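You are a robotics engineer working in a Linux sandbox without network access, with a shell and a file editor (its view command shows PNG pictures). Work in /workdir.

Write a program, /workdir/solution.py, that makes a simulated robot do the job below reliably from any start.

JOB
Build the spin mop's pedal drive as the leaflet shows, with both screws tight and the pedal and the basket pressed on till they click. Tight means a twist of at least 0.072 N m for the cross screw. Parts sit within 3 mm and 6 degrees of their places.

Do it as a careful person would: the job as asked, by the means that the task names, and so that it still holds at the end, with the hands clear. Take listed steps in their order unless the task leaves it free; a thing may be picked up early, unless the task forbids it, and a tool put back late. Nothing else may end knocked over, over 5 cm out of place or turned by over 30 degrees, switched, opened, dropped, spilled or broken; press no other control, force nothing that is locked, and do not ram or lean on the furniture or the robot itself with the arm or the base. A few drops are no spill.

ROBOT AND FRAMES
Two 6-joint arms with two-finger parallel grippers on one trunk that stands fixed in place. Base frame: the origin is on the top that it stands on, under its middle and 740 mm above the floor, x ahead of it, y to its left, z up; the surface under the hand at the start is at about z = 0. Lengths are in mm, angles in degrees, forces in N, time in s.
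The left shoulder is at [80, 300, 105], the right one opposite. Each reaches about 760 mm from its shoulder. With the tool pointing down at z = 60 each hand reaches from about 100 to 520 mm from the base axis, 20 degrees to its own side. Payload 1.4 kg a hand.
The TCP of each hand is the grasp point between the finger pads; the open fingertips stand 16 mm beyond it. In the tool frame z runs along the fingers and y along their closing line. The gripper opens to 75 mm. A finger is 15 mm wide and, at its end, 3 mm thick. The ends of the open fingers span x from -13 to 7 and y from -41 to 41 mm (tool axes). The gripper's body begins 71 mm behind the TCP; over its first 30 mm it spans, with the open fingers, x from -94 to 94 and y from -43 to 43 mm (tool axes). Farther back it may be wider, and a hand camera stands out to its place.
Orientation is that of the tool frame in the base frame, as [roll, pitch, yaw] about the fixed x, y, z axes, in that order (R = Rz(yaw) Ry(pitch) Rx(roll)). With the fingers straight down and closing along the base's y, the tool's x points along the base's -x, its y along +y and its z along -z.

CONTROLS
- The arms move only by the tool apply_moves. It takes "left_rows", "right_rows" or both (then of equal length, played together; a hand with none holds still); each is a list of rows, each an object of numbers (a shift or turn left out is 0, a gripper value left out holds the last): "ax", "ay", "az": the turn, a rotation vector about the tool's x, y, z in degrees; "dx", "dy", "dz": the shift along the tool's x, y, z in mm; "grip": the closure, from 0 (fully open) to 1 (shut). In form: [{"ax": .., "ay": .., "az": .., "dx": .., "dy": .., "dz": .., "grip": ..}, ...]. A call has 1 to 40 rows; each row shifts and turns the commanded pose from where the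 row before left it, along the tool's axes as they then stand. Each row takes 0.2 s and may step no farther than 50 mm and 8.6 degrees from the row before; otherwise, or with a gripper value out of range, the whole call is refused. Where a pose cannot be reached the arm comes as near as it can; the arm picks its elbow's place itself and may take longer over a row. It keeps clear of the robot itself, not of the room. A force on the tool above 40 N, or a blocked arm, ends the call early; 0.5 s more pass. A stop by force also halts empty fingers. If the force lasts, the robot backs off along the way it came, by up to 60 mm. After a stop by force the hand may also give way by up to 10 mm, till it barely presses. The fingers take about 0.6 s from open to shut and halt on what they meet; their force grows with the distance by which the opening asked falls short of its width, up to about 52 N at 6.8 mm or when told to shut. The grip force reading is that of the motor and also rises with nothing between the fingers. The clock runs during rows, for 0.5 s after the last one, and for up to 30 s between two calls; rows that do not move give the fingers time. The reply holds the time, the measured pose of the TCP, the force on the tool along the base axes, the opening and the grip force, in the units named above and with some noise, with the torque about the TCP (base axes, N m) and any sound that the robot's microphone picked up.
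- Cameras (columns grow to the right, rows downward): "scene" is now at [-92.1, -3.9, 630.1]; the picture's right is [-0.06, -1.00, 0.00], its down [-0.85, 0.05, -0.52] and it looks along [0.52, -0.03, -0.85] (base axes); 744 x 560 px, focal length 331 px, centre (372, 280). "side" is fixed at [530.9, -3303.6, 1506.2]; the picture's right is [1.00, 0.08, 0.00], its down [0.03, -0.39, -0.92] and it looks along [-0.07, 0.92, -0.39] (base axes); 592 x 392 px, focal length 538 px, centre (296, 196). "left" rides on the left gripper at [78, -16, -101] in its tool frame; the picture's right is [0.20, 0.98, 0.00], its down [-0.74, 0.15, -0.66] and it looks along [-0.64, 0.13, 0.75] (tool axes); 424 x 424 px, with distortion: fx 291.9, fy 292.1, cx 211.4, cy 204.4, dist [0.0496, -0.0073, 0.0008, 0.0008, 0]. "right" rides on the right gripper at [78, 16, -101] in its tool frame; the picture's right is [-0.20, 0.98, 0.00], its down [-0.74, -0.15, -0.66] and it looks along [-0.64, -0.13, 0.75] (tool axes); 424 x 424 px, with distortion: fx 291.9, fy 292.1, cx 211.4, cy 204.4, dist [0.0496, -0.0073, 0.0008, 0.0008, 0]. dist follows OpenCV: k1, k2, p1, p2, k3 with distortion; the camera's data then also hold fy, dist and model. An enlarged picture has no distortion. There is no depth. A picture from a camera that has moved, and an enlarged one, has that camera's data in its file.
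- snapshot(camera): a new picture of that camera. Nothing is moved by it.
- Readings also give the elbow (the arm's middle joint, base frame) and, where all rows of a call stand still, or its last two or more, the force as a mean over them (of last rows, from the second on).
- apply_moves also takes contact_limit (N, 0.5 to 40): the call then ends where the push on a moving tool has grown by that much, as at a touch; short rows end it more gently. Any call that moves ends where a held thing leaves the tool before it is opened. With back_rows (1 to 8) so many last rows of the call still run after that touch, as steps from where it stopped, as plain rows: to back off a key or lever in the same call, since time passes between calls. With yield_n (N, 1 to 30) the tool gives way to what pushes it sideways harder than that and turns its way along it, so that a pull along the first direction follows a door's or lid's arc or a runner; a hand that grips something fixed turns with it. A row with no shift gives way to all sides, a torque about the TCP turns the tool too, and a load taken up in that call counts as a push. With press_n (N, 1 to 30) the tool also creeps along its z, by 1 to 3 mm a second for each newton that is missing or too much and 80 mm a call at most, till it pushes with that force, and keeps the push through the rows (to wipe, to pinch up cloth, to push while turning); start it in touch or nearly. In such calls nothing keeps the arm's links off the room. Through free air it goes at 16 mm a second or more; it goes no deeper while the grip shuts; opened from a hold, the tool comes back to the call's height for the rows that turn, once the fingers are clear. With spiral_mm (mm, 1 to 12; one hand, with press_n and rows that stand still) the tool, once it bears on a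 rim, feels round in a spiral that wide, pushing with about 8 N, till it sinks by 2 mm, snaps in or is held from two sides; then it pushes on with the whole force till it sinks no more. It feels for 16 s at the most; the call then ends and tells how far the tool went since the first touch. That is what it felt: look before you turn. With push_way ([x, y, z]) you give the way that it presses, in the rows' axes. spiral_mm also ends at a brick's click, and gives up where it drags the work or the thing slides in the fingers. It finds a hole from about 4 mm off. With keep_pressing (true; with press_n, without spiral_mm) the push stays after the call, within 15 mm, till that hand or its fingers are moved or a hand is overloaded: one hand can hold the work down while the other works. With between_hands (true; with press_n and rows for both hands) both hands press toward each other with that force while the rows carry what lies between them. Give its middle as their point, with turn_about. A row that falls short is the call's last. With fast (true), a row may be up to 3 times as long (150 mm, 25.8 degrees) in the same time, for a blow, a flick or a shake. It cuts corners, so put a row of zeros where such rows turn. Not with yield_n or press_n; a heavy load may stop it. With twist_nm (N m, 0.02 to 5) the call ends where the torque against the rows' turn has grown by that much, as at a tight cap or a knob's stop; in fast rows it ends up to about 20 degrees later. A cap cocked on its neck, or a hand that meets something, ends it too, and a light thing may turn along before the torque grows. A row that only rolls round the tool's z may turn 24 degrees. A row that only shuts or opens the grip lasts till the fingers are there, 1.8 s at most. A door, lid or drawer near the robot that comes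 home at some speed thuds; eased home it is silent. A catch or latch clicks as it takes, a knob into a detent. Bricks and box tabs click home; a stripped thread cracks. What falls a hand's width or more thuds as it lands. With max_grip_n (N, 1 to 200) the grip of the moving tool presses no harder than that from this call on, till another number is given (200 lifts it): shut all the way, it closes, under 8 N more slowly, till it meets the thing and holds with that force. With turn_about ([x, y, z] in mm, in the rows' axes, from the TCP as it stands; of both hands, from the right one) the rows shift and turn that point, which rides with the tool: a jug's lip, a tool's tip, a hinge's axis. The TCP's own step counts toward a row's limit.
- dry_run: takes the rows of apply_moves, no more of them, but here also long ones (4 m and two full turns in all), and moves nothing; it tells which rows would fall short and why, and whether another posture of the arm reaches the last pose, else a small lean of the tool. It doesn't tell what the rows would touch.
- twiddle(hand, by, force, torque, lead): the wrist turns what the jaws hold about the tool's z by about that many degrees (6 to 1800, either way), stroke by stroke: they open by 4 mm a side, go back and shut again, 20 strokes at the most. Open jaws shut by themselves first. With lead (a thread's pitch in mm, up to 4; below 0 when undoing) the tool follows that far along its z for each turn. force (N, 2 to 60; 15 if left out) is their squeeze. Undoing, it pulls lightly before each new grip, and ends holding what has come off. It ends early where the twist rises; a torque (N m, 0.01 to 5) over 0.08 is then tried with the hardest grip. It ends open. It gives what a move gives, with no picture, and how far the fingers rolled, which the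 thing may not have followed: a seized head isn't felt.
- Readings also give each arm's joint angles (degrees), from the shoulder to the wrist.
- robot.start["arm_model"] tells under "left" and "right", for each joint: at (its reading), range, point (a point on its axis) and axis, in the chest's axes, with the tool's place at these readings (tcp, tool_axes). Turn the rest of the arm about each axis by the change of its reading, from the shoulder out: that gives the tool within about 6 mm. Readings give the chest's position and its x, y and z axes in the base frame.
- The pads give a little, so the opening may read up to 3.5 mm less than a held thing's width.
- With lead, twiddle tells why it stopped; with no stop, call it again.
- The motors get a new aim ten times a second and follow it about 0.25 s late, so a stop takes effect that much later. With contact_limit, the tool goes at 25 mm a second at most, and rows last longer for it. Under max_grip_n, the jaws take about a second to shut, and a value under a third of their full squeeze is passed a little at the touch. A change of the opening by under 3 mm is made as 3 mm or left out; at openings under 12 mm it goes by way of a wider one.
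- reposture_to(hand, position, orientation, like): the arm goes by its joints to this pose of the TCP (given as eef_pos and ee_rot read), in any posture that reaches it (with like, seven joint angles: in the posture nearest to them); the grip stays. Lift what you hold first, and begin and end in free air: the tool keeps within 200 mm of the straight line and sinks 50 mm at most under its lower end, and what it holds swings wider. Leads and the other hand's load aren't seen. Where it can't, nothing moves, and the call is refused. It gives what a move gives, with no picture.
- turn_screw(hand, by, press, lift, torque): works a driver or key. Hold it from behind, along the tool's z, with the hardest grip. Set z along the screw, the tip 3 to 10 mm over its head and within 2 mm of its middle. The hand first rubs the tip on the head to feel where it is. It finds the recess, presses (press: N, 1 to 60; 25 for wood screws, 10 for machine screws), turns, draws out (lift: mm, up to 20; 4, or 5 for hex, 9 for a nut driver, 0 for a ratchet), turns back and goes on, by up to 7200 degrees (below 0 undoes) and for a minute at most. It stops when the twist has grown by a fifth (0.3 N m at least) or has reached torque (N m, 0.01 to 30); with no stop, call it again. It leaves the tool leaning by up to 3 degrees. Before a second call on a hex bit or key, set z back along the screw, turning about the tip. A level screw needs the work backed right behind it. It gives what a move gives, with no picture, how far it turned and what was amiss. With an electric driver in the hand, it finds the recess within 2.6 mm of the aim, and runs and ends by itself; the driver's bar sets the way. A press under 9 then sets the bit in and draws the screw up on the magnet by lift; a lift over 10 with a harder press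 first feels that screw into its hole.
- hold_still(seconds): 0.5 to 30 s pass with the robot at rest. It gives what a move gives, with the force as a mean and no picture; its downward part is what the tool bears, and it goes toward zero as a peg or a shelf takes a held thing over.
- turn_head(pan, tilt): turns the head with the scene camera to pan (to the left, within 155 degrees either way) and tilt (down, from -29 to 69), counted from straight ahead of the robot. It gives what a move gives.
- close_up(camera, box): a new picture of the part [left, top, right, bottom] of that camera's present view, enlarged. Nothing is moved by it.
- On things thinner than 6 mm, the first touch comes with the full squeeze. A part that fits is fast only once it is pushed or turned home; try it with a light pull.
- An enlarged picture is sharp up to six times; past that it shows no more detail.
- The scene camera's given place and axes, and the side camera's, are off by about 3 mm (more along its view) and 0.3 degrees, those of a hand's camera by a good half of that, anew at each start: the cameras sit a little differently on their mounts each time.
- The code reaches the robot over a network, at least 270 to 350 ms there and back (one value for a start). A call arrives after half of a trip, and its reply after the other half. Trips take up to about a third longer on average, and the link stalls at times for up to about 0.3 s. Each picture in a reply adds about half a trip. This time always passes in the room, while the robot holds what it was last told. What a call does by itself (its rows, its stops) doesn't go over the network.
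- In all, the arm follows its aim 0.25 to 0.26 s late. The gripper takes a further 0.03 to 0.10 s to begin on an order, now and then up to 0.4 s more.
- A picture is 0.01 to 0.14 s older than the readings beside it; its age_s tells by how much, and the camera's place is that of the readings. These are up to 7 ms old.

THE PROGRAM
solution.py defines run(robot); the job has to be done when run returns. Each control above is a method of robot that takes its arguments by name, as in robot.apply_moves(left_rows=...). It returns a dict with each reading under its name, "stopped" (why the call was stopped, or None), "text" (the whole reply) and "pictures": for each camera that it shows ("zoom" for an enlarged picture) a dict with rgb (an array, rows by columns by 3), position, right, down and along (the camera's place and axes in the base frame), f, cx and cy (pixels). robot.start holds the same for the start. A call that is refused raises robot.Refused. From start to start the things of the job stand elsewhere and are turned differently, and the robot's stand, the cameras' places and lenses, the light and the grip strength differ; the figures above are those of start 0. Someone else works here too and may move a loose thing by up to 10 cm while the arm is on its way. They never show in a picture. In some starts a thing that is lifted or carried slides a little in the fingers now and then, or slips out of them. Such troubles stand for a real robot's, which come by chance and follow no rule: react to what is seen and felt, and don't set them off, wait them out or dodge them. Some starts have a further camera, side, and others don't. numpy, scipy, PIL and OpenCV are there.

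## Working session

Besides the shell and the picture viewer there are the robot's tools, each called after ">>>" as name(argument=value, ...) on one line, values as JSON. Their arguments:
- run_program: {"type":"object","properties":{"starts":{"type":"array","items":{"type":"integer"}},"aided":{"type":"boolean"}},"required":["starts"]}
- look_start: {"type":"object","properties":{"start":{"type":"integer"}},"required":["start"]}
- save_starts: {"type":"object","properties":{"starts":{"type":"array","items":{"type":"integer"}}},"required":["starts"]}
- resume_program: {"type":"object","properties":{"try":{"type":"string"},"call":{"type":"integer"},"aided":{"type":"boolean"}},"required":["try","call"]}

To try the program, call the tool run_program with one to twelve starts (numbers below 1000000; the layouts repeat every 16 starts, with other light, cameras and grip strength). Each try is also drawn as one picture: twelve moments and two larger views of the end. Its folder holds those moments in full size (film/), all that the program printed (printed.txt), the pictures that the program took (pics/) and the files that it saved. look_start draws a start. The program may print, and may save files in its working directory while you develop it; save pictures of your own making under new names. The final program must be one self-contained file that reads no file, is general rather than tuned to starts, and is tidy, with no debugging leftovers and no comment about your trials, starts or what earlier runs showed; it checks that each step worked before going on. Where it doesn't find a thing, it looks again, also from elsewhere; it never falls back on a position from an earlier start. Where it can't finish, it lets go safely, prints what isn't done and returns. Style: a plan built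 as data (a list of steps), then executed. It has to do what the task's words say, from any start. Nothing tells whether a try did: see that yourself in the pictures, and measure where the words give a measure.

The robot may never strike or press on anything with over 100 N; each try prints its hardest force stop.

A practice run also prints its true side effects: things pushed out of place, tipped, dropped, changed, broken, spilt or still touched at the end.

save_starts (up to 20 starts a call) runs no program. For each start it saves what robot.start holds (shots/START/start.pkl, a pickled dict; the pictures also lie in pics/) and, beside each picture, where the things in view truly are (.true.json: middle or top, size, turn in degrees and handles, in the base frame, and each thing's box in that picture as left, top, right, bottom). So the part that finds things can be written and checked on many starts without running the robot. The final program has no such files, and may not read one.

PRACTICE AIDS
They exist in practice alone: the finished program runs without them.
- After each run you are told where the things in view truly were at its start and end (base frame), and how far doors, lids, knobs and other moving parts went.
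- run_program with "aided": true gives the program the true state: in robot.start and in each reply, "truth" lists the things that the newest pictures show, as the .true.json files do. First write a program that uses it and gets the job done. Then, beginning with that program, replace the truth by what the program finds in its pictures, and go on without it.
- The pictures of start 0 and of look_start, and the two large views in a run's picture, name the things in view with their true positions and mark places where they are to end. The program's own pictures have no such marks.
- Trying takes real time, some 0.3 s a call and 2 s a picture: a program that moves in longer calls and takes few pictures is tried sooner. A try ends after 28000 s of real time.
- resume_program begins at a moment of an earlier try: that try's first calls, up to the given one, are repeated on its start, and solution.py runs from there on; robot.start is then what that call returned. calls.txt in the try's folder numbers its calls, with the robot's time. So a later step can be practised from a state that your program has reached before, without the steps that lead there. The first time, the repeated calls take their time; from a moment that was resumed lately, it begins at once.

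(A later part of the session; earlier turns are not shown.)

```bash
cd /workdir; cat src/m_job.py; cat dev/m3.py; cat dev/hook.py; cat dev/build.py
```

```text
# ---------------------------------------------------------------- putting the drive together

@dataclass
class Step:
    """One line of the plan. A part's seat is given on its host, with the number of turns about z that suit it alike, the
    height over it at which the part first meets something, the height from which it is let down, and the part it must fit to."""
    text: str
    action: object
    part: str
    host: str = "housing"
    seat: tuple = None
    turns: int = 1
    entry: float = 0.0
    lift: float = 0.0
    mate: str = None


class Builder(Handler):
    """Does the steps of the plan."""
    SEATED, NUDGES = doubt([1.5, 1.5, 0.2], [0.2, 0.2, 2]), ((0, 0), (0, 0), (0.9, 0), (-0.9, 0), (0, 0.9), (0, -0.9))

    def seats(self, step):
        """The poses on its host in which a part fits to its mate as that now lies."""
        at, phase = np.array(step.seat), 0.0
        mate = self.things.get(step.mate)
        if mate and mate.parent is self.things[step.host]:
            yaw = yaw_of(mate.place)
            phase = {"spindle": pi + pi / 12 - yaw * 22 / 12, "white gear": pi / 28 - (yaw - pi) * 10 / 28,
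                     "basket": yaw + SQUARE_PHASE}.get(step.part, 0.0)
            if step.part == "spring":
                at[1] = (carry(mate.place, [0, 57, 0])[1] + INNER_WALL) / 2
            if step.part in ("pedal", "basket"):
                at[:2] = carry(mate.place, [*(PEG if step.part == "pedal" else (0, 0)), 0])[:2]
        return shift(*at) @ spin(phase + np.linspace(0, 2 * pi, step.turns, endpoint=False))

    def seat(self, step):
        """That seat which is turned most like the part."""
        seats, now = self.seats(step), inv(self.things[step.host].pose) @ self.things[step.part].pose
        return seats[np.argmin(np.abs(wrap(yaw_of(seats) - yaw_of(now))))]

    def offset(self, step):
        """The part's shift and turn from its seat."""
        return to_twist(inv(self.things[step.host].pose @ self.seat(step)) @ self.things[step.part].pose)

    # ------------------------------------------------------------ the work's place

    def site_costs(self, sites, plan):
        """Roughly how awkward the plan would be with the housing at these poses."""
        total = np.zeros(len(sites))
        for step in (step for step in plan if step.seat):
            thing, seats = self.things[step.part], self.seats(step)
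            goals = sites[:, None] @ seats[::max(1, len(seats) // 4)]
            upright = shift(*step.seat) @ spin(np.arange(6) * pi / 3) @ pose(DOWN, [0, 0, 45 if step.host == "cover" else 20])
            turning = np.min([np.sort(awkward(arm, sites[:, None] @ upright, raised(sites[:, None] @ upright, 25)))[:, :3].mean(1)
                              for arm in self.arms.values()], axis=0)
            costs = [np.minimum(turning, 10) + 6]
            for arm in self.arms.values() if thing.place is not None else ():
                picks = self.pick_costs(arm, thing, thing.kind.grasps[0])
                few = np.argsort(picks)[:10]
                tools = goals[:, :, None] @ thing.kind.grasps[0].poses[few]
                costs.append((picks[few] + awkward(arm, tools, raised(tools, step.lift))).min((1, 2)))
            total += np.min(costs, axis=0) + (np.minimum(turning, 50) if step.part[:5] in ("screw", "pedal", "baske") else 0)
        return total

    def draw_near(self, step, plan):
        """Sets the housing where the hands can work on it from straight above."""
        housing = self.things["housing"]
        sites, room = self.free_spots(housing, 12)
        some = self.dice.permutation(len(sites))[:900]
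        costs = self.site_costs(np.r_[[housing.pose], sites[some]], plan) + np.r_[-4, np.exp(3 - room[some] / 12)]
        order = np.argsort(costs)
        say('sites', len(sites), 'stay', costs[0], 'best', costs[order[:3]], [(sites[some[k - 1]][:2, 3].round().tolist(), round(degrees(yaw_of(sites[some[k - 1]])))) for k in order[:1]])
        for k in order[:30]:
            if k == 0:
                return
            hold = self.choose_hold(housing, sites[some[k - 1]][None], 40, housing.kind.grasps[0])
            if hold.cost < 12:
                self.pick(housing, hold)
                return self.lay_down(hold.arm, hold.goal)

    # ------------------------------------------------------------ putting parts in

    def inspect(self, thing, starts, spread):
        """Looks at a part on the assembly, from where the working hand is or else from better places."""
        arm = self.arms[self.working]
        for again in range(3):
            local = carry(inv(self.camera(arm.hand)), thing.middle)
            if again or norm(local) > 260 or norm(local[:2]) > 0.6 * local[2]:
                self.travel(arm, self.vantage(arm, thing.middle, (160, 210), novelty=2.0 * again))
            self.see(arm, thing.root, 6)
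            view = self.picture(arm.hand, thing.middle, thing.kind.shape.radius + 8)
            if self.sight_rider(view, thing, thing.parent.pose @ starts, 3, spread):
                return True
        return False

    def inspect_mate(self, step):
        mate = self.things[step.mate]
        turns = radians(np.arange(-45, 45, 6) if step.part == "basket" else np.zeros(1))
        if not self.inspect(mate, mate.place @ spin(turns), self.SEATED):
            raise Trouble(f"the {mate.name} cannot be made out")

    def over(self, arm, step, height, nudge=(0, 0)):
        """The tool's pose that has the load so high over its seat."""
        return raised(self.things[step.host].pose @ shift(*nudge) @ self.seat(step), height) @ inv(arm.load.place)

    def bring(self, step, grasp=None):
        """Fetches the part and holds it over its seat. Gives the arm."""
        thing, host = self.things[step.part], self.things[step.host]
        if step.mate:
            self.inspect_mate(step)
        hold = self.fetch(thing, host.pose @ self.seats(step), step.lift, grasp or thing.kind.grasps[0])
        arm = hold.arm
        seat = inv(host.pose) @ hold.goal
        self.travel(arm, self.peephole(arm, host.root, raised(hold.goal, step.lift) @ inv(thing.place)))
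        self.see_load(arm)
        self.see(arm, host.root, 8)
        if norm(thing.pose[:2, 3] - hold.goal[:2, 3]) > 20:
            arm.line(raised(host.pose @ seat, step.lift) @ inv(thing.place))
        say(step.part, arm.hand, 'tilt', degrees(lean_of(arm.pose @ pose(DOWN))), 'q', degrees(arm.q).round())
        return arm

    def line_up(self, arm, step, height, nudge=(0, 0)):
        """Brings the load to where the shoulder alone lets it down to this height over its seat."""
        arm.hover(self.over(arm, step, height, nudge), 6)
        self.see(arm, self.things[step.host].root, 4)
        arm.settle(self.over(arm, step, height, nudge), arm.load.place[:3, 3], arm.load.kind.shape.radius)
        say('lined up', height, rel(self, step))

    def sink_to(self, arm, step, height):
        """Lets the load down towards this height over its seat, and gives the height at which it stays."""
        stays = height + arm.sink(self.over(arm, step, height), arm.load.place[:3, 3])
        say('sunk', height, rel(self, step), arm.force)
        return stays

    def thread_on(self, arm, step, depth):
        """Lets the load down till it is that deep past its first contact, trying anew while it catches on something."""
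        for nudge in self.NUDGES:
            self.line_up(arm, step, step.entry, nudge)
            if self.sink_to(arm, step, step.entry - depth - 3) < step.entry - depth:
                return
            arm.rise(8)
            self.see_load(arm)
        raise Trouble(f"the {step.part} does not go into its place")

    def confirm(self, step, play=(2.5, 2.5)):
        """Checks that the part lies on its seat."""
        thing, released = self.things[step.part], self.things[step.part].place
        seen = self.inspect(thing, np.array([self.seat(step)]), self.SEATED)
        say('confirm', seen, rel(self, step))
        if not seen or (np.abs(self.offset(step)[:2]) > play).any():
            thing.place = released
            raise Trouble(f"the {step.part} does not lie on its seat")

    def lay_bar(self, step, plan):
        """Lets the bar into its channel and slides it to the front stop, which leaves room for the spring."""
        arm = self.bring(step)
        self.thread_on(arm, step, 2.5)
        arm.line(self.over(arm, step, 0.2, (0, -4.5)), 1.5, free=False)
        self.let_go(arm, self.things["housing"])
        self.confirm(step, (2.5, 6))

    def lay_spring(self, step, plan):
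        """Lays the spring behind the bar. One that can only be taken by its ends is let fall the last few mm."""
        spring, housing = self.things["spring"], self.things["housing"]
        across, endwise = spring.kind.grasps
        if self.choose_hold(spring, housing.pose @ self.seats(step), step.lift, across).cost > 25:
            step = replace(step, seat=np.add(step.seat, [0, 0, 4]), entry=step.entry - 4)
            across = endwise
        arm = self.bring(step, across)
        self.thread_on(arm, step, step.entry - 2)
        self.let_go(arm, housing)
        self.confirm(plan[0], (2.5, 4))

    def jiggle(self, arm, step, pivot, angles, home):
        """Lets the threaded load down, turning it to and fro about its pivot (by degrees) till it is as low as 'home'."""
        height = self.sink_to(arm, step, -3)
        for angle in radians(angles):
            if height < home:
                break
            about = pose(at=carry(arm.load.pose, pivot))
            arm.line(raised(about @ spin(angle) @ inv(about) @ arm.pose, -2.5), 12, free=False)
            height = self.sink_to(arm, step, -3)

    def mount_gear(self, step, plan):
        """Threads a gear on its pin, and turns it while its teeth stand on those of its neighbours."""
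        arm = self.bring(step)
        self.thread_on(arm, step, 3)
        arm.line(self.over(arm, step, 6), 2.5, free=False)
        self.jiggle(arm, step, np.zeros(3), [7, -14, 25, -36, 45, -50], 3)
        self.let_go(arm, self.things["housing"])
        self.confirm(step)

    def close_cover(self, step, plan):
        """Lets the cover down over the spindle and its collars over the posts."""
        arm = self.bring(step)
        self.thread_on(arm, step, 3)
        arm.line(self.over(arm, step, 7), 2.5, free=False)
        _dump(self, '6 cover low')
        self.jiggle(arm, step, (PINS["spindle"], AXLE_Y, 0), [1.5, -3, 4, -5, 6, -7], 1.5)
        self.let_go(arm, self.things["housing"])
        self.confirm_cover(step)

    def confirm_cover(self, step):
        """From now on it is the cover that shows where the assembly is; the housing must be seen right under it."""
        cover, housing = self.things["cover"], self.things["housing"]
        cover.kind.lie = shift(*step.seat)
        cover.put(levelled(cover.pose) @ cover.kind.lie)
        housing.put(inv(cover.kind.lie), cover)
        arm = self.arms[self.working]
        self.travel(arm, self.vantage(arm, carry(housing.pose, [-50, -40, 10]), (200, 260)))
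        view = self.picture(arm.hand, housing.middle, 120)
        fits = [self.fitted(view, thing, [thing.pose], 5, doubt(2, 2)) for thing in (housing, cover)]
        say('cover on housing', to_twist(inv(fits[0].pose) @ fits[1].pose) * [1, 1, 1, 57.3, 57.3, 57.3])
        self.see(arm, cover, 6)

    def drop_screw(self, step, plan):
        """Stands a screw in its hole."""
        arm = self.bring(step)
        self.thread_on(arm, step, 2)
        self.let_go(arm, self.things["cover"])
        self.confirm(step)

    def press_on(self, step, plan):
        """Sets a part on its peg and presses ever harder till it clicks."""
        arm = self.bring(step)
        thing = arm.load
        self.thread_on(arm, step, 2)
        _dump(self, step.part + ' on')
        point = thing.pose[:3, 3]
        posture = arm.q - np.eye(6)[1] * self.offset(step)[2] / arm.levers(point)[2, 1]
        for force in range(5, 36, 5):
            arm.push(posture, thing.pose[:3, 3], -force * UP)
            say('press', force, rel(self, step), arm.force, 'lag', degrees(arm.q - arm.aim), 'tau', arm.force @ arm.levers(thing.pose[:3, 3]) / 1000)
        self.see_load(arm)
        self.let_go(arm, self.things["housing"])
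        self.confirm(step)


PLAN = [
    Step("set the housing down within easy reach", Builder.draw_near, "housing"),
    Step("lay the toothed bar in its channel", Builder.lay_bar, "bar", seat=(CHANNEL_X, -42, 4.7), entry=7.5, lift=33),
    Step("lay the spring behind the bar", Builder.lay_spring, "spring", seat=(-52.5, 28, 10.7), turns=2, entry=8, lift=35, mate="bar"),
    Step("put the yellow gear on the middle pin", Builder.mount_gear, "yellow gear",
         seat=(PINS["yellow gear"], AXLE_Y, 4.8), turns=24, entry=27, lift=48),
    Step("put the red spindle on the end pin", Builder.mount_gear, "spindle",
         seat=(PINS["spindle"], AXLE_Y, 4.8), turns=12, entry=22, lift=48, mate="yellow gear"),
    Step("put the white gear on the first pin", Builder.mount_gear, "white gear",
         seat=(PINS["white gear"], AXLE_Y, 4.8), turns=28, entry=27, lift=48, mate="yellow gear"),
    Step("put the cover on", Builder.close_cover, "cover", seat=(0, 0, 12.9), entry=33, lift=72),
    Step("stand the first screw in its hole", Builder.drop_screw, "screw 1", "cover", (*POSTS[0], 17.1), turns=36, entry=8, lift=33),
    Step("stand the second screw in its hole", Builder.drop_screw, "screw 2", "cover", (*POSTS[1], 17.1), turns=36, entry=8, lift=33),
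    Step("press the pedal on till it clicks", Builder.press_on, "pedal", seat=(-50.1, -86, 14.25), turns=2, entry=9, lift=36, mate="bar"),
    Step("press the basket on till it clicks", Builder.press_on, "basket",
         seat=(PINS["spindle"], AXLE_Y, 50.8), turns=4, entry=18, lift=38, mate="spindle"),
]
def rel(b,step):
    x=b.offset(step); return np.r_[x[:3],degrees(x[3:])].round(1)
def run(robot):
    first=0
    if _BLOB: b=_restore(Builder,robot,_BLOB); first=int(_LABEL.split()[0])
    else: b=Builder(robot); b.take_stock([b.things[s.part] for s in PLAN]); [b.acquaint(a) for a in b.arms.values()]
    for k,step in list(enumerate(PLAN))[first:]:
        _dump(b,f'{k} {step.part}')
        if b.things[step.part].place is None: b.take_stock([b.things[step.part]])
        step.action(b,step,PLAN[k:])
    _dump(b,'end')
# ---------------------------------------------------------------- DEV HOOK
import pickle as _pk, time as _time, base64 as _b64, zlib as _zl, traceback as _tb
np.set_printoptions(precision=2, suppress=True, linewidth=200)
class _Dev:
    n = 0; t = 0; fits = []; calls = []; states = {}; log = None; truth = []; pics = {}; reads = {}
def say(*a):
    if _Dev.log is None: _Dev.log = open('log.txt', 'w')
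    print(f'[{_Dev.n} {_Dev.t:.0f}s]', *a, file=_Dev.log, flush=True)
class _Spy:
    def __init__(s, robot): s._r, s.start, s.Refused = robot, robot.start, robot.Refused
    def __getattr__(s, name):
        def call(**k):
            r = getattr(s._r, name)(**k); _Dev.n += 1; _Dev.t = r.get('t', _Dev.t)
            if name != 'close_up':
                _Dev.calls.append((_Dev.n, name, {a: b for a, b in k.items() if 'rows' not in a}, {a: b for a, b in r.items() if a not in ('pictures', 'truth')}))
                odd = {a: b for a, b in r.items() if b and a not in ('t', 'text', 'pictures', 'truth', 'stops so far') and not a.startswith(('left_', 'right_', 'chest', 'head')) and 'allow a turn' not in a}
                if odd: say('  reply', name, odd)
            else:
                r['pictures']['zoom']['n'] = _Dev.n; _Dev.pics[_Dev.n] = cv2.imencode('.jpg', r['pictures']['zoom']['rgb'], [cv2.IMWRITE_JPEG_QUALITY, 93, cv2.IMWRITE_JPEG_SAMPLING_FACTOR, cv2.IMWRITE_JPEG_SAMPLING_FACTOR_444])[1]
                if 'truth' in r: _Dev.truth.append((_Dev.n, r['truth']))
                _Dev.reads[_Dev.n] = dict({a: b for a, b in r.items() if a not in ('pictures', 'truth')}, cam={a: b for a, b in r['pictures']['zoom'].items() if a != 'rgb'})
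            return r
        return call
_view_init = View.__init__
def _vi(self, picture, *a, **k):
    _view_init(self, picture, *a, **k); self.n = picture.get('n', -1)
View.__init__ = _vi
_fitted = Bench.fitted
def _f(self, view, thing, starts, reach, spread, *a, **k):
    f = _fitted(self, view, thing, starts, reach, spread, *a, **k)
    if view.size[0] < 800:
        arm = self.arms.get(view.camera)
        _Dev.fits.append(dict(n=view.n, name=thing.name, cam=view.camera, f=view.f, centre=view.centre, pose=view.pose, white=view.white, covers=[c.astype(np.float32) for c in view.covers],
            starts=np.array(starts), reach=reach, spread=spread, found=f.pose, merit=(f.outline, f.edges, f.share), held=isinstance(thing.parent, Arm),
            axes=thing.parent.pose[:3, :3] if thing.parent else np.eye(3), others=[(t.name, t.pose) for t in self.known(thing)], hand=arm and (arm.width, arm.pose)))
        c = thing.kind.shape.centre; d = carry(f.pose, c) - carry(starts[0], c); r = degrees(Rotation.from_matrix(f.pose[:3, :3] @ starts[0][:3, :3].T).as_rotvec())
        if isinstance(thing.parent, Arm): d, r = d @ thing.parent.pose[:3, :3], r @ thing.parent.pose[:3, :3]
        if view.camera != 'scene' or f.merit > .55: say(f'  fit {view.camera} {thing.name}{" (held)" if isinstance(thing.parent, Arm) else ""} {f.outline:.2f}/{f.edges:.2f} sh{f.share:.2f} d', d.round(1), 'r', r.round(1))
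    return f
Bench.fitted = _f
_send = Arm.send
def _s(self, aims, *a, **k):
    ok = _send(self, aims, *a, **k); _Dev.calls[-1][2].update(hand=self.hand, aim=aims[-1], q=self.q, rows=len(aims), tool=self.pose); return ok
Arm.send = _s
def _dump(b, label):
    key = lambda p: None if p is None else ('arm', p.hand) if isinstance(p, Arm) else ('thing', p.name)
    plain = lambda o, *skip: {k: v for k, v in vars(o).items() if k not in skip}
    _Dev.states[label] = _pk.dumps(dict(n=_Dev.n, model=plain(b.model, 'sightings'), sightings=[vars(s) for s in b.model.sightings], clutter=np.packbits(b.clutter.taken),
        arms={h: dict(plain(a, 'robot', 'model', 'load', 'reply', 'grasp'), load=a.load and a.load.name, grasp=a.grasp and (a.grasp.width,)) for h, a in b.arms.items()},
        things={k: dict(plain(t, 'kind', 'parent'), parent=key(t.parent), lie=t.kind.lie) for k, t in b.things.items()},
        lenses={k: dict(f=v.f, cx=v.centre[0] + .5, cy=v.centre[1] + .5, size=v.size, white=v.white) for k, v in b.lenses.items()},
        rest=plain(b, 'robot', 'model', 'clutter', 'arms', 'things', 'lenses')))
    say('=== STATE', label)
def _restore(cls, robot, blob):
    S = _pk.loads(blob); b = cls.__new__(cls); b.robot = robot; _Dev.n = S['n']
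    b.model = Calibration.__new__(Calibration); vars(b.model).update(S['model']); b.model.sightings = [Sighting(**s) for s in S['sightings']]
    b.clutter = Clutter(); b.clutter.taken = np.unpackbits(S['clutter'])[:b.clutter.taken.size].reshape(Clutter.SIZE) > 0
    b.clutter.apart = cv2.distanceTransform((~b.clutter.taken).astype(np.uint8), cv2.DIST_L2, 5).clip(0, 250) * Clutter.CELL
    b.lenses = {k: View(dict(v, rgb=np.zeros((*v['size'][::-1], 3), np.uint8)), np.eye(4), v['white']) for k, v in S['lenses'].items()}
    table = kinds(); b.things = {k: Thing(k, table[k.rstrip(' 12')]) for k in S['things']}; b.arms = {}
    for h, a in S['arms'].items():
        arm = b.arms[h] = Arm(robot, h, b.model); vars(arm).update(a); arm.load = b.things.get(a['load']); arm.grasp = a.get('grasp') and Grasp(None, 0, a['grasp'][0], ())
    for k, t in S['things'].items():
        vars(b.things[k]).update(t); b.things[k].kind.lie = t.get('lie', b.things[k].kind.lie); p = t['parent']; b.things[k].parent = p and (b.arms if p[0] == 'arm' else b.things)[p[1]]
    vars(b).update(S['rest']); return b
def _save():
    _pk.dump(dict(fits=_Dev.fits, calls=_Dev.calls, states=_Dev.states, truth=_Dev.truth, pics=_Dev.pics, reads=_Dev.reads), open('log.pkl', 'wb'))
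def _guard(f):
    def run(robot):
        t0 = _time.process_time()
        try: f(_Spy(robot))
        except Exception: say(_tb.format_exc()); print(_tb.format_exc().strip().split(chr(10))[-1])
        say('cpu', _time.process_time() - t0); _save()
    return run
"""build.py [dev main file] [try state-label]   (no args: the final program)"""
import sys,glob,pickle,base64,zlib
src='\n\n'.join(open(f).read().strip('\n')+'\n' for f in sorted(glob.glob('/workdir/src/[a-z]_*.py')))
if len(sys.argv)>1:
    src+='\n\n'+open('/workdir/dev/hook.py').read()+'\n_BLOB = None\n'
    if len(sys.argv)>2:
        blob=pickle.load(open(f'/workdir/runs/{sys.argv[2]}/log.pkl','rb'))['states'][sys.argv[3]]
        src+=f"_LABEL = {sys.argv[3]!r}\n_BLOB = _zl.decompress(_b64.b64decode({base64.b64encode(zlib.compress(blob))!r}))\n"
        print('resume at call',pickle.loads(blob)['n'])
    src+=open('/workdir/dev/'+sys.argv[1]).read()+'\nrun = _guard(run)\n'
compile(src,'solution.py','exec'); open('/workdir/solution.py','w').write(src)
```

```bash
cd /workdir; cat src/c_shape.py src/d_parts.py
```

```text
# ---------------------------------------------------------------- shapes and their edges

SHARP, SMOOTH, OPENING, WIRE = range(4)


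class Solid:
    """A convex prism or frustum between two counter-clockwise outlines."""

    def __init__(self, low, high, z0, z1, sides=SHARP, rims=SHARP, edged=True, frame=np.eye(4)):
        n = len(low)
        a, b = carry(frame, np.c_[low, np.full(n, z0)]), carry(frame, np.c_[high, np.full(n, z1)])
        nxt, up = (np.arange(n) + 1) % n, frame[:3, 2]
        faces = unit(np.cross(a[nxt] - a + b[nxt] - b, b - a))
        self.corners = np.r_[a, b]
        self.normals = np.r_[faces, [up, -up]]
        self.offsets = (self.normals @ self.corners.T).max(1)
        self.centre = self.corners.mean(0)
        self.radius = norm(self.corners - self.centre, axis=1).max()
        self.edges = []
        for i in range(n if edged else 0):
            self.edges += [(a[i], a[nxt[i]], faces[i], -up, rims), (b[i], b[nxt[i]], faces[i], up, rims),
                           (a[i], b[i], faces[i - 1], faces[i], sides)]

    def contains(self, points):
        return (points @ self.normals.T < self.offsets).all(1)

    def hides(self, points, ways):
        """Whether the ray from each point along its way meets the solid."""
        gap, rate = self.offsets - points @ self.normals.T, ways @ self.normals.T
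        t = gap / np.where(np.abs(rate) < 1e-9, 1e-9, rate)
        return np.where(rate <= -1e-9, t, 0).max(1) < np.where(rate > -1e-9, t, np.inf).min(1) - 0.02


def rect(x0, x1, y0, y1):
    return np.array([[x0, y0], [x1, y0], [x1, y1], [x0, y1]], float)


def square(half):
    return rect(-half, half, -half, half)


def bevelled(half_x, half_y, bevel):
    x, y = half_x - bevel, half_y - bevel
    half = np.array([[x, -half_y], [half_x, -y], [half_x, y], [x, half_y]])
    return np.r_[half, -half]


def ring(x, y, r, n=24):
    a = np.arange(n) * 2 * pi / n
    return np.c_[x + r * cos(a), y + r * sin(a)]


def box(x0, x1, y0, y1, z0, z1, **options):
    return Solid(rect(x0, x1, y0, y1), rect(x0, x1, y0, y1), z0, z1, **options)


def cone(x, y, r0, r1, z0, z1, n=24, **options):
    return Solid(ring(x, y, r0, n), ring(x, y, r1, n), z0, z1, SMOOTH, **options)


def tooth(root, tip, widths=(2.1, 1.8, 0.7)):
    """The outline of a tooth along +x, from its half widths at the root, the middle and the tip."""
    xs = [root - 0.6, (root + tip) / 2, tip]
    return np.array([[x, -w] for x, w in zip(xs, widths)] + [[x, w] for x, w in zip(xs[::-1], widths[::-1])])


def gear(teeth, z0, z1, phase=0.0):
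    """A spur gear of module 2.5 with a tooth at the angle 'phase'."""
    root, tip = 1.25 * teeth - 2.85, 1.25 * teeth + 2.35
    outline = tooth(root, tip)
    return [cone(0, 0, root, root, z0, z1, 48)] + [
        Solid(outline, outline, z0, z1, frame=spin(phase + 2 * pi * k / teeth)) for k in range(teeth)]


def hole(x, y, z, r, n=24):
    """The edges of a round opening in a top face."""
    p = np.c_[ring(x, y, r, n), np.full(n, z)]
    return [(p[i - 1], p[i], unit([x, y, z] - (p[i - 1] + p[i]) / 2), UP, OPENING) for i in range(n)]


def wire(path, radius):
    """The two outlines of a round wire along a path."""
    return [(a, b, side * radius * UP, UP, WIRE) for a, b in zip(path, path[1:]) for side in (1, -1)]


class Shape:
    """A thing as a union of convex solids, with points spread along its edges; 'grain' is their spacing,
    and 'flaw' how far the solids may be from the real thing."""

    def __init__(self, solids, colour, grain, lines=(), flaw=None):
        self.solids, self.colour, self.grain, self.lines = solids, colour, grain, list(lines)
        self.flaw = flaw or (0.1 if colour else 0.3)
        self.corners = np.concatenate([s.corners for s in solids] + [line[:2] for line in lines])
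        self.centre = (self.corners.min(0) + self.corners.max(0)) / 2
        self.radius = norm(self.corners - self.centre, axis=1).max()
        self.centres, self.radii = np.reshape([s.centre for s in solids], (-1, 3)), np.array([s.radius for s in solids])

    def spread(self, edges):
        rows = []
        for a, b, n1, n2, kind in edges:
            n = max(1, round(norm(b - a) / self.grain))
            rows.append(np.c_[a + np.outer((np.arange(n) + 0.5) / n, b - a), np.tile(np.r_[unit(b - a), n1, n2, kind], (n, 1))])
        return np.concatenate(rows + [np.zeros((0, 13))])

    @cached_property
    def marks(self):
        """Of each edge point: its place, its tangent, the normals of its two faces and its kind."""
        rows = self.spread([edge for solid in self.solids for edge in solid.edges])
        n1, n2 = rows[:, 6:9], rows[:, 9:12]
        buried = np.zeros(len(rows), bool)
        for way, solid in product((n1 - 0.5 * n2, n2 - 0.5 * n1, n1 + n2), self.solids):
            buried |= solid.contains(rows[:, :3] + 0.05 * way)
        rows = np.r_[rows[~buried], self.spread(self.lines)]
        return rows[:, :3], rows[:, 3:6], rows[:, 6:9], rows[:, 9:12], rows[:, 12]

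    def hides(self, points, ways):
        hidden = np.zeros(len(points), bool)
        along = ways @ self.centres.T - (points * ways).sum(1)[:, None]
        apart = (points ** 2).sum(1)[:, None] - 2 * points @ self.centres.T + (self.centres ** 2).sum(1)
        near = (apart - along ** 2 < self.radii ** 2) & (along > -self.radii)
        for k in np.flatnonzero(near.any(0)):
            rays = np.flatnonzero(near[:, k] & ~hidden)
            hidden[rays] = self.solids[k].hides(points[rays], ways[rays])
        return hidden


# ---------------------------------------------------------------- the things of the job
# Each has its origin in the middle of its underside, the spring in its very middle. The housing's tongue points along -y.

FLOOR, WALL_TOP, INNER_WALL, CHANNEL_X, AXLE_Y = 4.0, 12.0, 44.6, -49.85, 2.05
PINS = {"white gear": -31.13, "yellow gear": 16.86, "spindle": 59.9}
POSTS = [(-74.25, 34.1), (-74.25, -34.1)]
COVER_TOP, PEG, SQUARE_PHASE = 25.1, (-0.25, -42.0), radians(15)
SCREW_SHANK, SCREW_LENGTH, SPRING_ON_REST = 14.0, 18.0, 11.6
CARD = shift(y=-94) @ spin(radians(-27), 0)


def housing_shape():
    solids = [box(-86, 86, -47, 47, 0, FLOOR), box(-61.85, -37.9, -105.2, -47, 0, FLOOR)]
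    solids += [box(*outline, FLOOR, WALL_TOP) for outline in (
        (-86, 86, 44.6, 47), (83.55, 86, -47, 44.6), (-86, -83.55, -47, 44.6), (-83.55, -59.35, -47, -44.6),
        (-40.35, 83.55, -47, -44.6))]
    solids += [box(*outline, FLOOR, 9) for outline in (
        (-61.85, -59.35, -105.2, 44.6), (-40.35, -37.9, -105.2, -20.4), (-59.35, -40.35, -105.2, -102.7),
        (-45.65, -43.05, 20.4, 44.6))]
    solids += [cone(x, y, 6, 6, FLOOR, 35.1) for x, y in POSTS]
    for x, top in zip(PINS.values(), (31.5, 31.5, 26.5)):
        solids += [cone(x, AXLE_Y, 2.72, 2.72, FLOOR, top - 1.5), cone(x, AXLE_Y, 2.72, 1.5, top - 1.5, top)]
    return Shape(solids, "teal", 1.5, [edge for x, y in POSTS for edge in hole(x, y, 35.1, 2.5)])


def cover_shape():
    boss = PINS["spindle"], AXLE_Y
    solids = [box(-86, 86, -47, 47, 0, COVER_TOP), box(-25.65, 13.35, -5.5, 9.5, COVER_TOP, 35.2),
              cone(*boss, 14, 14, COVER_TOP, 37, 40)]
    return Shape(solids, "teal", 1.5, hole(*boss, 37, 7.1, 32) + [edge for x, y in POSTS for edge in hole(x, y, COVER_TOP, 2.87)])


def bar_shape():
    outline, peg = tooth(2.41, 8.1, (1.9, 1.95, 0.55)), shift(*PEG)
    solids = [box(-8.5, 2.41, -57, 57, 0, 9.55), box(2.41, 8.23, -57, -0.57, 0, 9.55),
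              box(-3.95, 3.95, -3.95, 3.95, 9.55, 16.5, frame=peg), Solid(square(3.95), square(3.2), 16.5, 18.3, frame=peg)]
    return Shape(solids + [Solid(outline, outline, 0, 8.9, frame=shift(y=10.25 + 7.85 * k)) for k in range(6)], "black", 1.2)


def spring_shape(phase=0.0):
    t = np.linspace(-3.5, 3.5, 113)
    along = np.interp(t, [-3.5, -2.85, 2.85, 3.5], [-13.8, -13.13, 13.13, 13.8])
    return Shape([], None, 0.7, wire(np.c_[5.1 * sin(2 * pi * t + phase), along, 5.1 * cos(2 * pi * t + phase)], 0.75))


def rest_shape():
    return Shape([box(-16, 16, -22, 22, 0, 5.5), box(6.45, 9.75, -20.2, 20.2, 5.5, 8.7), box(-9.75, -6.45, -20.2, 20.2, 5.5, 8.7)],
                 "wood", 1.0)


def yellow_shape():
    return Shape(gear(22, 0, 10) + gear(10, 10, 21.1) + [cone(0, 0, 8.1, 8.1, 21.1, 29, 32)], "yellow", 1.0, hole(0, 0, 29, 4.25))


def white_shape():
    return Shape(gear(28, 11.9, 20) + [cone(0, 0, 8.1, 8.1, 20, 29.1, 32)], "white", 1.0, hole(0, 0, 29.1, 4.25))


def spindle_shape():
    top = spin(SQUARE_PHASE)
    return Shape(gear(12, 0, 9.9) + [
        cone(0, 0, 6.39, 6.39, 9.9, 46, 32), cone(0, 0, 6.39, 4.6, 46, 47, 32), box(-4.19, 4.19, -4.19, 4.19, 47, 62.5, frame=top),
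        Solid(square(4.19), square(2.8), 62.5, 63.9, frame=top)], "red", 1.0)


def pedal_shape():
    inner, outer = bevelled(23.6, 14.5, 0.9), bevelled(25, 15.9, 1.5)
    ribs = [box(-21, 21, y - 1.27, y + 1.27, 13.8, 16) for y in 6.04 * (np.arange(4) - 1.5)]
    return Shape([Solid(inner, outer, 9.2, 10.6), Solid(outer, outer, 10.6, 12.4), Solid(outer, inner, 12.4, 13.8)] + ribs, "blue", 1.0)


def basket_shape():
    slope = np.tan(pi / 40)
    low, high = (np.array([[r - 2.4, (2.4 - r) * slope], [r, -r * slope], [r, r * slope], [r - 2.4, (r - 2.4) * slope]]) for r in (46.4, 61.9))
    wall = [Solid(low, high, 0, 62, edged=False, frame=spin(k * pi / 20)) for k in range(40)]
    rim = cone(0, 0, 46.4, 61.9, 0, 62, 60).edges + hole(0, 0, 62, 59.5, 60)
    return Shape(wall + [cone(0, 0, 46.4, 46.4, 0, 3, 40, edged=False), box(-7.7, 7.7, -7.7, 7.7, 3, 22.4)], "white", 2.0, rim)


def screw_shape():
    return Shape([cone(0, 0, 1.45, 2.45, 0, 0.8, 16), cone(0, 0, 2.45, 2.45, 0.8, SCREW_SHANK, 16),
                  cone(0, 0, 4.62, 4.62, SCREW_SHANK, 17, 20), cone(0, 0, 4.62, 3.73, 17, SCREW_LENGTH, 20)], None, 0.5,
                 hole(0, 0, SCREW_LENGTH, 2.96))


def block_shape():
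    return Shape([box(-36, 36, -20, 20, 0, 3), box(-28, 28, -13, 13, 3, 11)], "wood", 1.2, hole(-15, 0, 11, 2.6) + hole(15, 0, 11, 2.6))


def turned_solids(profile, section):
    return [Solid(r0 * section, r1 * section, z0, z1, SMOOTH, SMOOTH) for (z0, r0), (z1, r1) in zip(profile, profile[1:])]


def bit_shape(length=35):
    return Shape(turned_solids([(0, 0.7), (2.4, 2.7), (12, 3), (length, 3)], ring(0, 0, 1, 12)), "black", 0.6, hole(0, 0, 15.9, 3.05))


def driver_shape():
    profile = [(101.6, 7), (103.6, 10.7), (108.6, 13.1), (118.6, 12), (128.6, 11.9), (139.6, 15.2), (153.6, 15.9), (177, 16.3),
               (197, 14.9), (202, 10.8), (204.7, 7)]
    section = ring(0, 0, 1, 20) / norm(ring(0, 0, 1, 20), 2.5, axis=1, keepdims=True) * [0.93, 1]
    return Shape(turned_solids(profile, section) + bit_shape(16).solids, "handle", 1.5, flaw=3.0)


def leaflet_shape():
    return Shape([box(-210, 210, 0, 1, 0, 297, frame=CARD)], None, 4.0)


def slab(x0, x1, y0, y1, top, bottom=0):
    return box(x0, x1, y0, y1, bottom, top, edged=False)


def post(r, top, x=0, y=0, bottom=0):
    return cone(x, y, 1.04 * r, 1.04 * r, bottom, top, 8, edged=False)


TIP, PAD_X = 16.0, 1.0
ANY_WAY, EITHER_WAY, ACROSS = tuple(range(0, 360, 15)), (0, 180), (90, 270)


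@dataclass(eq=False)
class Grasp:
    """Where a thing is pinched, in its own frame; how far below that the fingertips may go; its width there; the turns
    of the closing line from its y, the tilts about that line and the leans about its y; the force; and the turns about
    its z through which it is to be swung at its goal. The angles are in degrees."""
    centre: tuple
    depth: float
    width: float
    yaws: tuple
    tilts: tuple = (0, 8, -8, 16, -16, 24, -24, 32, -32, -40, -47)
    leans: tuple = (0,)
    force: float = 30
    swings: tuple = (0,)

    @cached_property
    def poses(self):
        """The tool's poses in the thing's frame."""
        lean, yaw, tilt = radians(list(product(self.leans, self.yaws, self.tilts))).T
        depth = (self.depth - 5 * np.abs(sin(tilt))) / cos(tilt)
        return pose(turn(1, lean) @ turn(2, yaw) @ turn(1, tilt) @ DOWN, self.centre) @ shift(-PAD_X, 0, depth - TIP)


class HeadGrasp(Grasp):
    """A lying screw's head, pinched from behind and above by the very ends of the fingers."""

    @cached_property
    def poses(self):
        lean, yaw = radians(list(product(self.leans, self.yaws))).T
        upright = lean < radians(-65)
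        x, depth = np.where(upright, 1.5, np.where(yaw > 0, 2.5, 0.5)), np.where(upright, 3.2, 2.9)
        return pose(turn(1, lean) @ turn(2, yaw) @ DOWN, self.centre) @ shift(-x, 0, depth - TIP)


@dataclass
class Kind:
    """A thing's shape, the turn after which it looks the same, the rough solids that the hands keep clear of,
    its grasps (all but the first only serve to move it about the table), how it lies on the table, into how many
    turns that look nearly alike its period falls, and the merit that a fit must have for it to count as found."""
    shape: Shape
    period: float
    blocks: list
    grasps: list = ()
    lie: np.ndarray = field(default_factory=lambda: np.eye(4))
    twins: int = 1
    least: float = 0.72

    @cached_property
    def hull(self):
        """Points all over the rough solids."""
        return np.concatenate([np.r_[s.corners, (s.corners + np.roll(s.corners, 1, 0)) / 2] for s in self.blocks])

    @cached_property
    def footprint(self):
        """Points all over the ground that it takes as it lies."""
        corners = carry(self.lie, self.hull)
        grid = np.mgrid[-120:121:12.0, -120:121:12.0, 0:1].reshape(3, -1).T
        under = carry(inv(self.lie), grid)
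        below = np.any([solid.hides(under, np.tile(self.lie[2, :3], (len(under), 1))) for solid in self.blocks], axis=0)
        return np.r_[under[below], self.hull[cv2.convexHull(corners[:, :2].astype(np.float32), returnPoints=False)[:, 0]]]


def kinds():
    housing, cover, rest, block = housing_shape(), cover_shape(), rest_shape(), block_shape()
    handle = Grasp((0, 0, 163), 11.5, 32.2, EITHER_WAY, leans=(-85.6,), force=200)
    return {
        "housing": Kind(housing, 2 * pi, housing.solids[:11] + [post(6, 35.1, *at) for at in POSTS]
                        + [post(2.7, 31.5, x, AXLE_Y) for x in PINS.values()],
                        [Grasp((PINS["yellow gear"], AXLE_Y, 21), 7, 5.4, ANY_WAY, force=52)]),
        "cover": Kind(cover, 2 * pi, cover.solids[:2] + [post(14, 37, PINS["spindle"], AXLE_Y)],
                      [Grasp((-4, 2, 30.5), 4.2, 15, EITHER_WAY, force=40), Grasp((PINS["spindle"], AXLE_Y, 32), 5.7, 28, ANY_WAY, force=52)]),
        "basket": Kind(basket_shape(), pi / 2, [cone(0, 0, 50, 65, 0, 62, 8, edged=False)],
                       [Grasp((0, 0, 18), 6, 15.4, EITHER_WAY + ACROSS, (-8, -14, -20, -26), force=52)]),
        "white gear": Kind(white_shape(), pi / 14, [post(37.4, 20), post(8.1, 29)], [Grasp((0, 0, 25), 3.8, 16.2, ANY_WAY)]),
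        "yellow gear": Kind(yellow_shape(), pi, [post(29.9, 10), post(14.9, 21.1), post(8.1, 29)],
                            [Grasp((0, 0, 25.5), 3.4, 16.2, ANY_WAY)], twins=11),
        "spindle": Kind(spindle_shape(), pi / 2, [post(17.3, 10), post(6.4, 64)], [Grasp((0, 0, 39), 8, 12.8, ANY_WAY)], twins=3),
        "bar": Kind(bar_shape(), 2 * pi, [slab(-8.5, 8.2, -57, 57, 9.6), post(5, 18.3, *PEG)], [Grasp((-0.13, -15, 7), 2.7, 16.7, ACROSS)]),
        "pedal": Kind(pedal_shape(), pi, [slab(-25, 25, -16, 16, 16)],
                      [Grasp((0, 0, 11.5), 7.5, 31.8, EITHER_WAY, force=52), Grasp((0, 0, 11.5), 7.5, 50, ACROSS)]),
        "rest": Kind(rest, pi, rest.solids),
        "block": Kind(block, pi, block.solids),
        "screwdriver": Kind(driver_shape(), 2 * pi, [slab(-15, 15, -17, 17, 205, 102), slab(-3, 3, -5, 5, 102)],
                            [replace(handle, yaws=(0,), swings=(-55, 0, 55)), handle], shift(-102, 0, 3) @ spin(radians(85.6), 1), least=0.58),
        "spring": Kind(spring_shape(), pi, [slab(-6, 6, -14.5, 14.5, 6, -6)],
                       [Grasp((0, 0, 0), 2.6, 11.7, ACROSS, force=15), Grasp((0, 0, 1.5), 3.5, 29, EITHER_WAY, force=8)], shift(z=5.85)),
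        "screw": Kind(screw_shape(), 2 * pi, [post(4.6, SCREW_LENGTH)],
                      [HeadGrasp((0, 0, 15.5), 0, 9.2, EITHER_WAY, leans=(-38, -42, -46, -54, -63, -72, -80, -88), force=45)],
                      shift(z=3.6) @ spin(radians(80), 1) @ shift(z=-9)),
        "leaflet": Kind(leaflet_shape(), 2 * pi, [Solid(rect(-215, 215, -99, 97), rect(-215, 215, 38, 97), 0, 270, edged=False),
                                                  slab(-2000, 2000, 105, 500, 2000)]),
    }
```

```bash
cd /workdir; cat dev/m9.py; echo ------; cat dev/m14.py; echo -----; cat dev/m15.py; cat dev/lg.sh dev/sub.py
```

```text
def tru(b,cam):
    t=b.things['screw 1']; b.picture(cam,t.middle,25)
    say('   truth',[(t['name'][:9],t['centre'],t['yaw'],t['tilt'],t['foot_top_z']) for t in _Dev.truth[-1][1] if t['name'] in('cross screw','gear cover')])
def run(robot):
    b=_restore(Builder,robot,_BLOB); t=b.things['screw 1']; c=b.things['cover']; h=b.things['housing']
    arm=b.arms['right']; tip=np.array([PAD_X,0,TIP])
    for k,force in enumerate([15]*5+[8,8,15,30]):
        at=carry(c.pose,[*POSTS[0],COVER_TOP])
        out=at-b.model.foot(arm.hand)[:3,3]
        tools=pose(turn(2,np.arctan2(out[1],out[0])+radians(np.arange(95,-96,-5)))@DOWN,at)@pose(at=-tip)
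        arm.follow(arm.joints_for(raised(tools[::-1],14)))
        b.sight(arm.hand,c,8)
        at=carry(c.pose,[*POSTS[0],COVER_TOP]); T=pose(tools[0][:3,:3],at)@pose(at=-tip)
        arm.settle(T,tip,within=1.0); s=arm.sink(raised(T,-5),tip,1.0)-5; arm.relax()
        arm.set_fingers(0,force)
        say('stroke',k,'height',s,'miss',carry(inv(T)@arm.pose,tip)-tip,'width',arm.width,degrees(arm.q).round(),arm.force)
        P=arm.pose
        for a in (0,60,120):
            path=pose(at=at)@spin(-radians(np.arange(a+5,a+61,5)))@pose(at=-at)@P
            arm.follow(arm.joints_for(path),free=False)
            k>4 and say('   tip',carry(arm.pose,tip)-at,'F',arm.force,'M',arm.reply['right_wrist_torque'],'lag',degrees(arm.q-arm.aim),arm.width,arm.reply['right_grip_force'])
            if k>4 or a==120: tru(b,arm.hand)
        arm.relax(); arm.set_fingers(20); arm.rise(10)
        _dump(b,f's{k}')
------
def tru(b):
    b.picture(b.other(b.things['screwdriver'].parent).hand)
    T={t['name']:t for t in _Dev.truth[-1][1] if t['name']!='cross screw' or t['centre'][2]>20}
    c=T.get('gear cover'); s=T.get('cross screw'); d=[t for n,t in T.items() if 'driver' in n]
    return (s and c and round((s['yaw']-c['yaw'])%360,1)),c and c['yaw'],s and s['centre'],[{k:v for k,v in t.items() if k in('centre','handles','foot_top_z')} for t in d]
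def find_bit(b,arm,height=None):
    d,c=arm.load,b.things['cover']
    cam=b.other(arm).hand; b.sight(cam,c,8); view=b.picture(cam,d.pose[:3,3]+8*UP,55)
    start=d.pose if height is None else raised(d.pose,height-d.pose[2,3])
    found=locate(view,bit_shape(),[start],14,doubt([3,3,0.1],[3,3,0.1]))
    miss=found.pose[:3,3]-d.pose[:3,3]
    say('bit',view.n,found.outline,found.edges,found.share,'miss',miss,'axis',degrees(found.pose[:2,2]),degrees(d.pose[:2,2]))
    if found.merit>0.5:
        grip=carry(d.pose,[0,0,163]); a,e=d.pose[:3,3]-grip,found.pose[:3,3]-grip
        R=Rotation.from_rotvec(np.cross(unit(a),unit(e))).as_matrix()
        d.place=inv(arm.pose)@pose(R@d.pose[:3,:3],found.pose[:3,3])
def run(robot):
    b=_restore(Builder,robot,_BLOB); c=b.things['cover']; d=b.things['screwdriver']
    old=d.place; d.kind.lie=kinds()['screwdriver'].lie; d.put(levelled(old)@spin(pi)@d.kind.lie)
    step=Step('',None,'screwdriver','cover',(*POSTS[0],26.6),turns=24,entry=2.5,lift=30)
    hold=b.choose_hold(d,c.pose@b.seats(step),30,d.kind.grasps[0]); arm=hold.arm
    say('hold',hold.cost,arm.hand,degrees(lean_of(d.pose@hold.tool@pose(DOWN))))
    b.pick(d,hold)
    b.goal=inv(c.pose)@hold.goal
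    start=hold.goal@spin(radians(55))
    b.travel(arm,arm.joints_for(raised(start,30)@inv(d.place)))
    arm.station=arm.joints_for(np.concatenate([raised(hold.goal,h)@spin(radians(np.linspace(55,-55,6)))@inv(d.place) for h in (0,30)]))
    w=b.other(arm); b.travel(w,b.vantage(w,(hold.goal[:3,3]+c.middle)/2,(200,450),slants=(35,60)),0); w.station=w.q[None]
    b.see_load(arm); say('q',degrees(arm.q)); find_bit(b,arm); say(tru(b))
    _dump(b,'up')
    T=c.pose@shift(14,-10,-1.5)@b.goal@spin(radians(55))
    arm.hover(T@inv(d.place),10); find_bit(b,arm)
    s=arm.sink(raised(T,-8)@inv(d.place),d.place[:3,3],0.7)-8; say('touch',s,arm.force); find_bit(b,arm,c.pose[2,3]+COVER_TOP); say(tru(b))
    arm.rise(12); find_bit(b,arm)
    for k in range(2):
        T=c.pose@b.goal@spin(radians(55))
        arm.hover(raised(T,2.5)@inv(d.place),11); find_bit(b,arm)
    T=c.pose@b.goal@spin(radians(55))
    arm.settle(raised(T,2.5)@inv(d.place),d.place[:3,3]); find_bit(b,arm); say('over',d.pose[:3,3]-T[:3,3],tru(b))
    _dump(b,'over')
    s=arm.sink(raised(T,-3)@inv(d.place),d.place[:3,3],0.7)-3; say('in',s,d.pose[:3,3]-T[:3,3],arm.force,tru(b))
    _dump(b,'in')
-----
def tru(b):
    b.picture(b.other(b.things['screwdriver'].parent).hand)
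    T={t['name']:t for t in _Dev.truth[-1][1] if t['name']!='cross screw' or t['centre'][2]>20}
    c=T.get('gear cover'); s=T.get('cross screw'); d=[t for n,t in T.items() if 'driver' in n]
    return (s and c and round((s['yaw']-c['yaw'])%360,1)),c and c['yaw'],s and s['centre'],[{k:v for k,v in t.items() if k in('centre','handles','foot_top_z')} for t in d]
def find_bit(b,arm,height=None):
    d,c=arm.load,b.things['cover']
    cam=b.other(arm).hand; b.sight(cam,c,8); view=b.picture(cam,d.pose[:3,3]+8*UP,55)
    start=d.pose if height is None else raised(d.pose,height-d.pose[2,3])
    found=locate(view,bit_shape(),[start],14,doubt([3,3,0.1],[3,3,0.1]))
    miss=found.pose[:3,3]-d.pose[:3,3]
    say('bit',view.n,found.outline,found.edges,found.share,'miss',miss,'axis',degrees(found.pose[:2,2]),degrees(d.pose[:2,2]))
    if found.merit>0.5:
        grip=carry(d.pose,[0,0,163]); a,e=d.pose[:3,3]-grip,found.pose[:3,3]-grip
        R=Rotation.from_rotvec(np.cross(unit(a),unit(e))).as_matrix()
        d.place=inv(arm.pose)@pose(R@d.pose[:3,:3],found.pose[:3,3])

def engage(b,arm,ang):
    c=b.things['cover']; d=arm.load; nudge=np.zeros(3)
    for k in range(8):
        T=pose(at=nudge)@c.pose@b.goal@spin(radians(ang))
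        arm.hover(raised(T,2.5)@inv(d.place),8); find_bit(b,arm)
        T=pose(at=nudge)@c.pose@b.goal@spin(radians(ang))
        arm.settle(raised(T,2.5)@inv(d.place),d.place[:3,3],within=0.6)
        s=arm.sink(raised(T,-2)@inv(d.place),d.place[:3,3],0.5)-2; say('felt',d.pose[:3,3]-(c.pose@b.goal)[:3,3]); keep=d.place; find_bit(b,arm)
        miss=d.pose[:3,3]-(c.pose@b.goal)[:3,3]; say('in',s,miss,arm.force)
        if norm(miss[:2])<1.5: return
        d.place=keep; nudge-=0.5*np.clip(miss,-2.5,2.5)*[1,1,0]; arm.rise(9)
def sweep_it(b,arm,angs,F):
    c=b.things['cover']; d=arm.load
    for a0,a in zip(angs,angs[1:]):
        T=c.pose@shift(*b.goal[:3,3]); T[:3,:3]=b.R0
        q=arm.joints_for(T@spin(radians(np.linspace(a0,a,6)[1:]))@inv(d.place))
        aims=[p-arm.lag.mean(0)-F*UP@arm.levers(T[:3,3],b.model.frames(arm.hand,p))/arm.STIFFNESS for p in q]
        arm.send(np.array(aims)); b.sight(b.other(arm).hand,c,8); b.picture(b.other(arm).hand,T[:3,3],10)
        say('a',a,'F',F,'yaw',degrees(yaw_of(d.pose@inv(T))).round(1),'tip',(d.pose-T)[:3,3].round(1),arm.force,'Mtip',round(arm.reply[arm.hand+'_wrist_torque'][2]+np.cross(arm.pose[:3,3]-T[:3,3],arm.force)[2]/1000,3),tru(b)[:3])
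def run(robot):
    b=_restore(Builder,robot,_BLOB); c=b.things['cover']; d=b.things['screwdriver']; arm=d.parent
    say(b.goal[:3,3]); b.goal[:3,3]=*POSTS[0],26.6; engage(b,arm,55); b.R0=(c.pose@b.goal)[:3,:3]; _dump(b,'in')
    for F in (4,7,10): sweep_it(b,arm,[55,55],F)
    sweep_it(b,arm,list(range(55,-56,-10)),10); _dump(b,'swept')
    for again in range(2):
        sweep_it(b,arm,[-55,-52],4); sweep_it(b,arm,[-52,-52],0); arm.rise(10)
        arm.follow(arm.joints_for(raised(c.pose@b.goal,13)@spin(radians(np.linspace(-50,55,20)))@inv(d.place)))
        engage(b,arm,55); b.R0=(c.pose@b.goal)[:3,:3]
        for F in (5,10): sweep_it(b,arm,[55,55],F)
        sweep_it(b,arm,list(range(55,-56,-10)),10); _dump(b,f'swept{again}')
#!/bin/bash
# lg.sh run from to [all]: log lines between call numbers
awk -F'[][]' -v a=${2:-0} -v b=${3:-99999} '/^\[/{split($2,x," "); n=x[1]} n>=a && n<=b' /workdir/runs/$1/log.txt | { if [ -z "$4" ]; then grep -v "  fit "; else cat; fi; } | grep -v '^  File\|^    \|^$' | sed -E 's/([0-9]\.[0-9]{2})[0-9]+/\1/g; s/  +/ /g' | cut -c1-200
def sub(p,*pairs):
    p='/workdir/'+(p if '/' in p else 'src/'+p); s=open(p).read()
    for a,b in zip(pairs[::2],pairs[1::2]):
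        assert a in s,(p,a); s=s.replace(a,b)
    open(p,'w').write(s)

def between(p,a,b,new):
    p='/workdir/'+(p if '/' in p else 'src/'+p); s=open(p).read(); i=s.index(a); j=s.index(b,i) if b else len(s); open(p,'w').write(s[:i]+new+s[j:])
```

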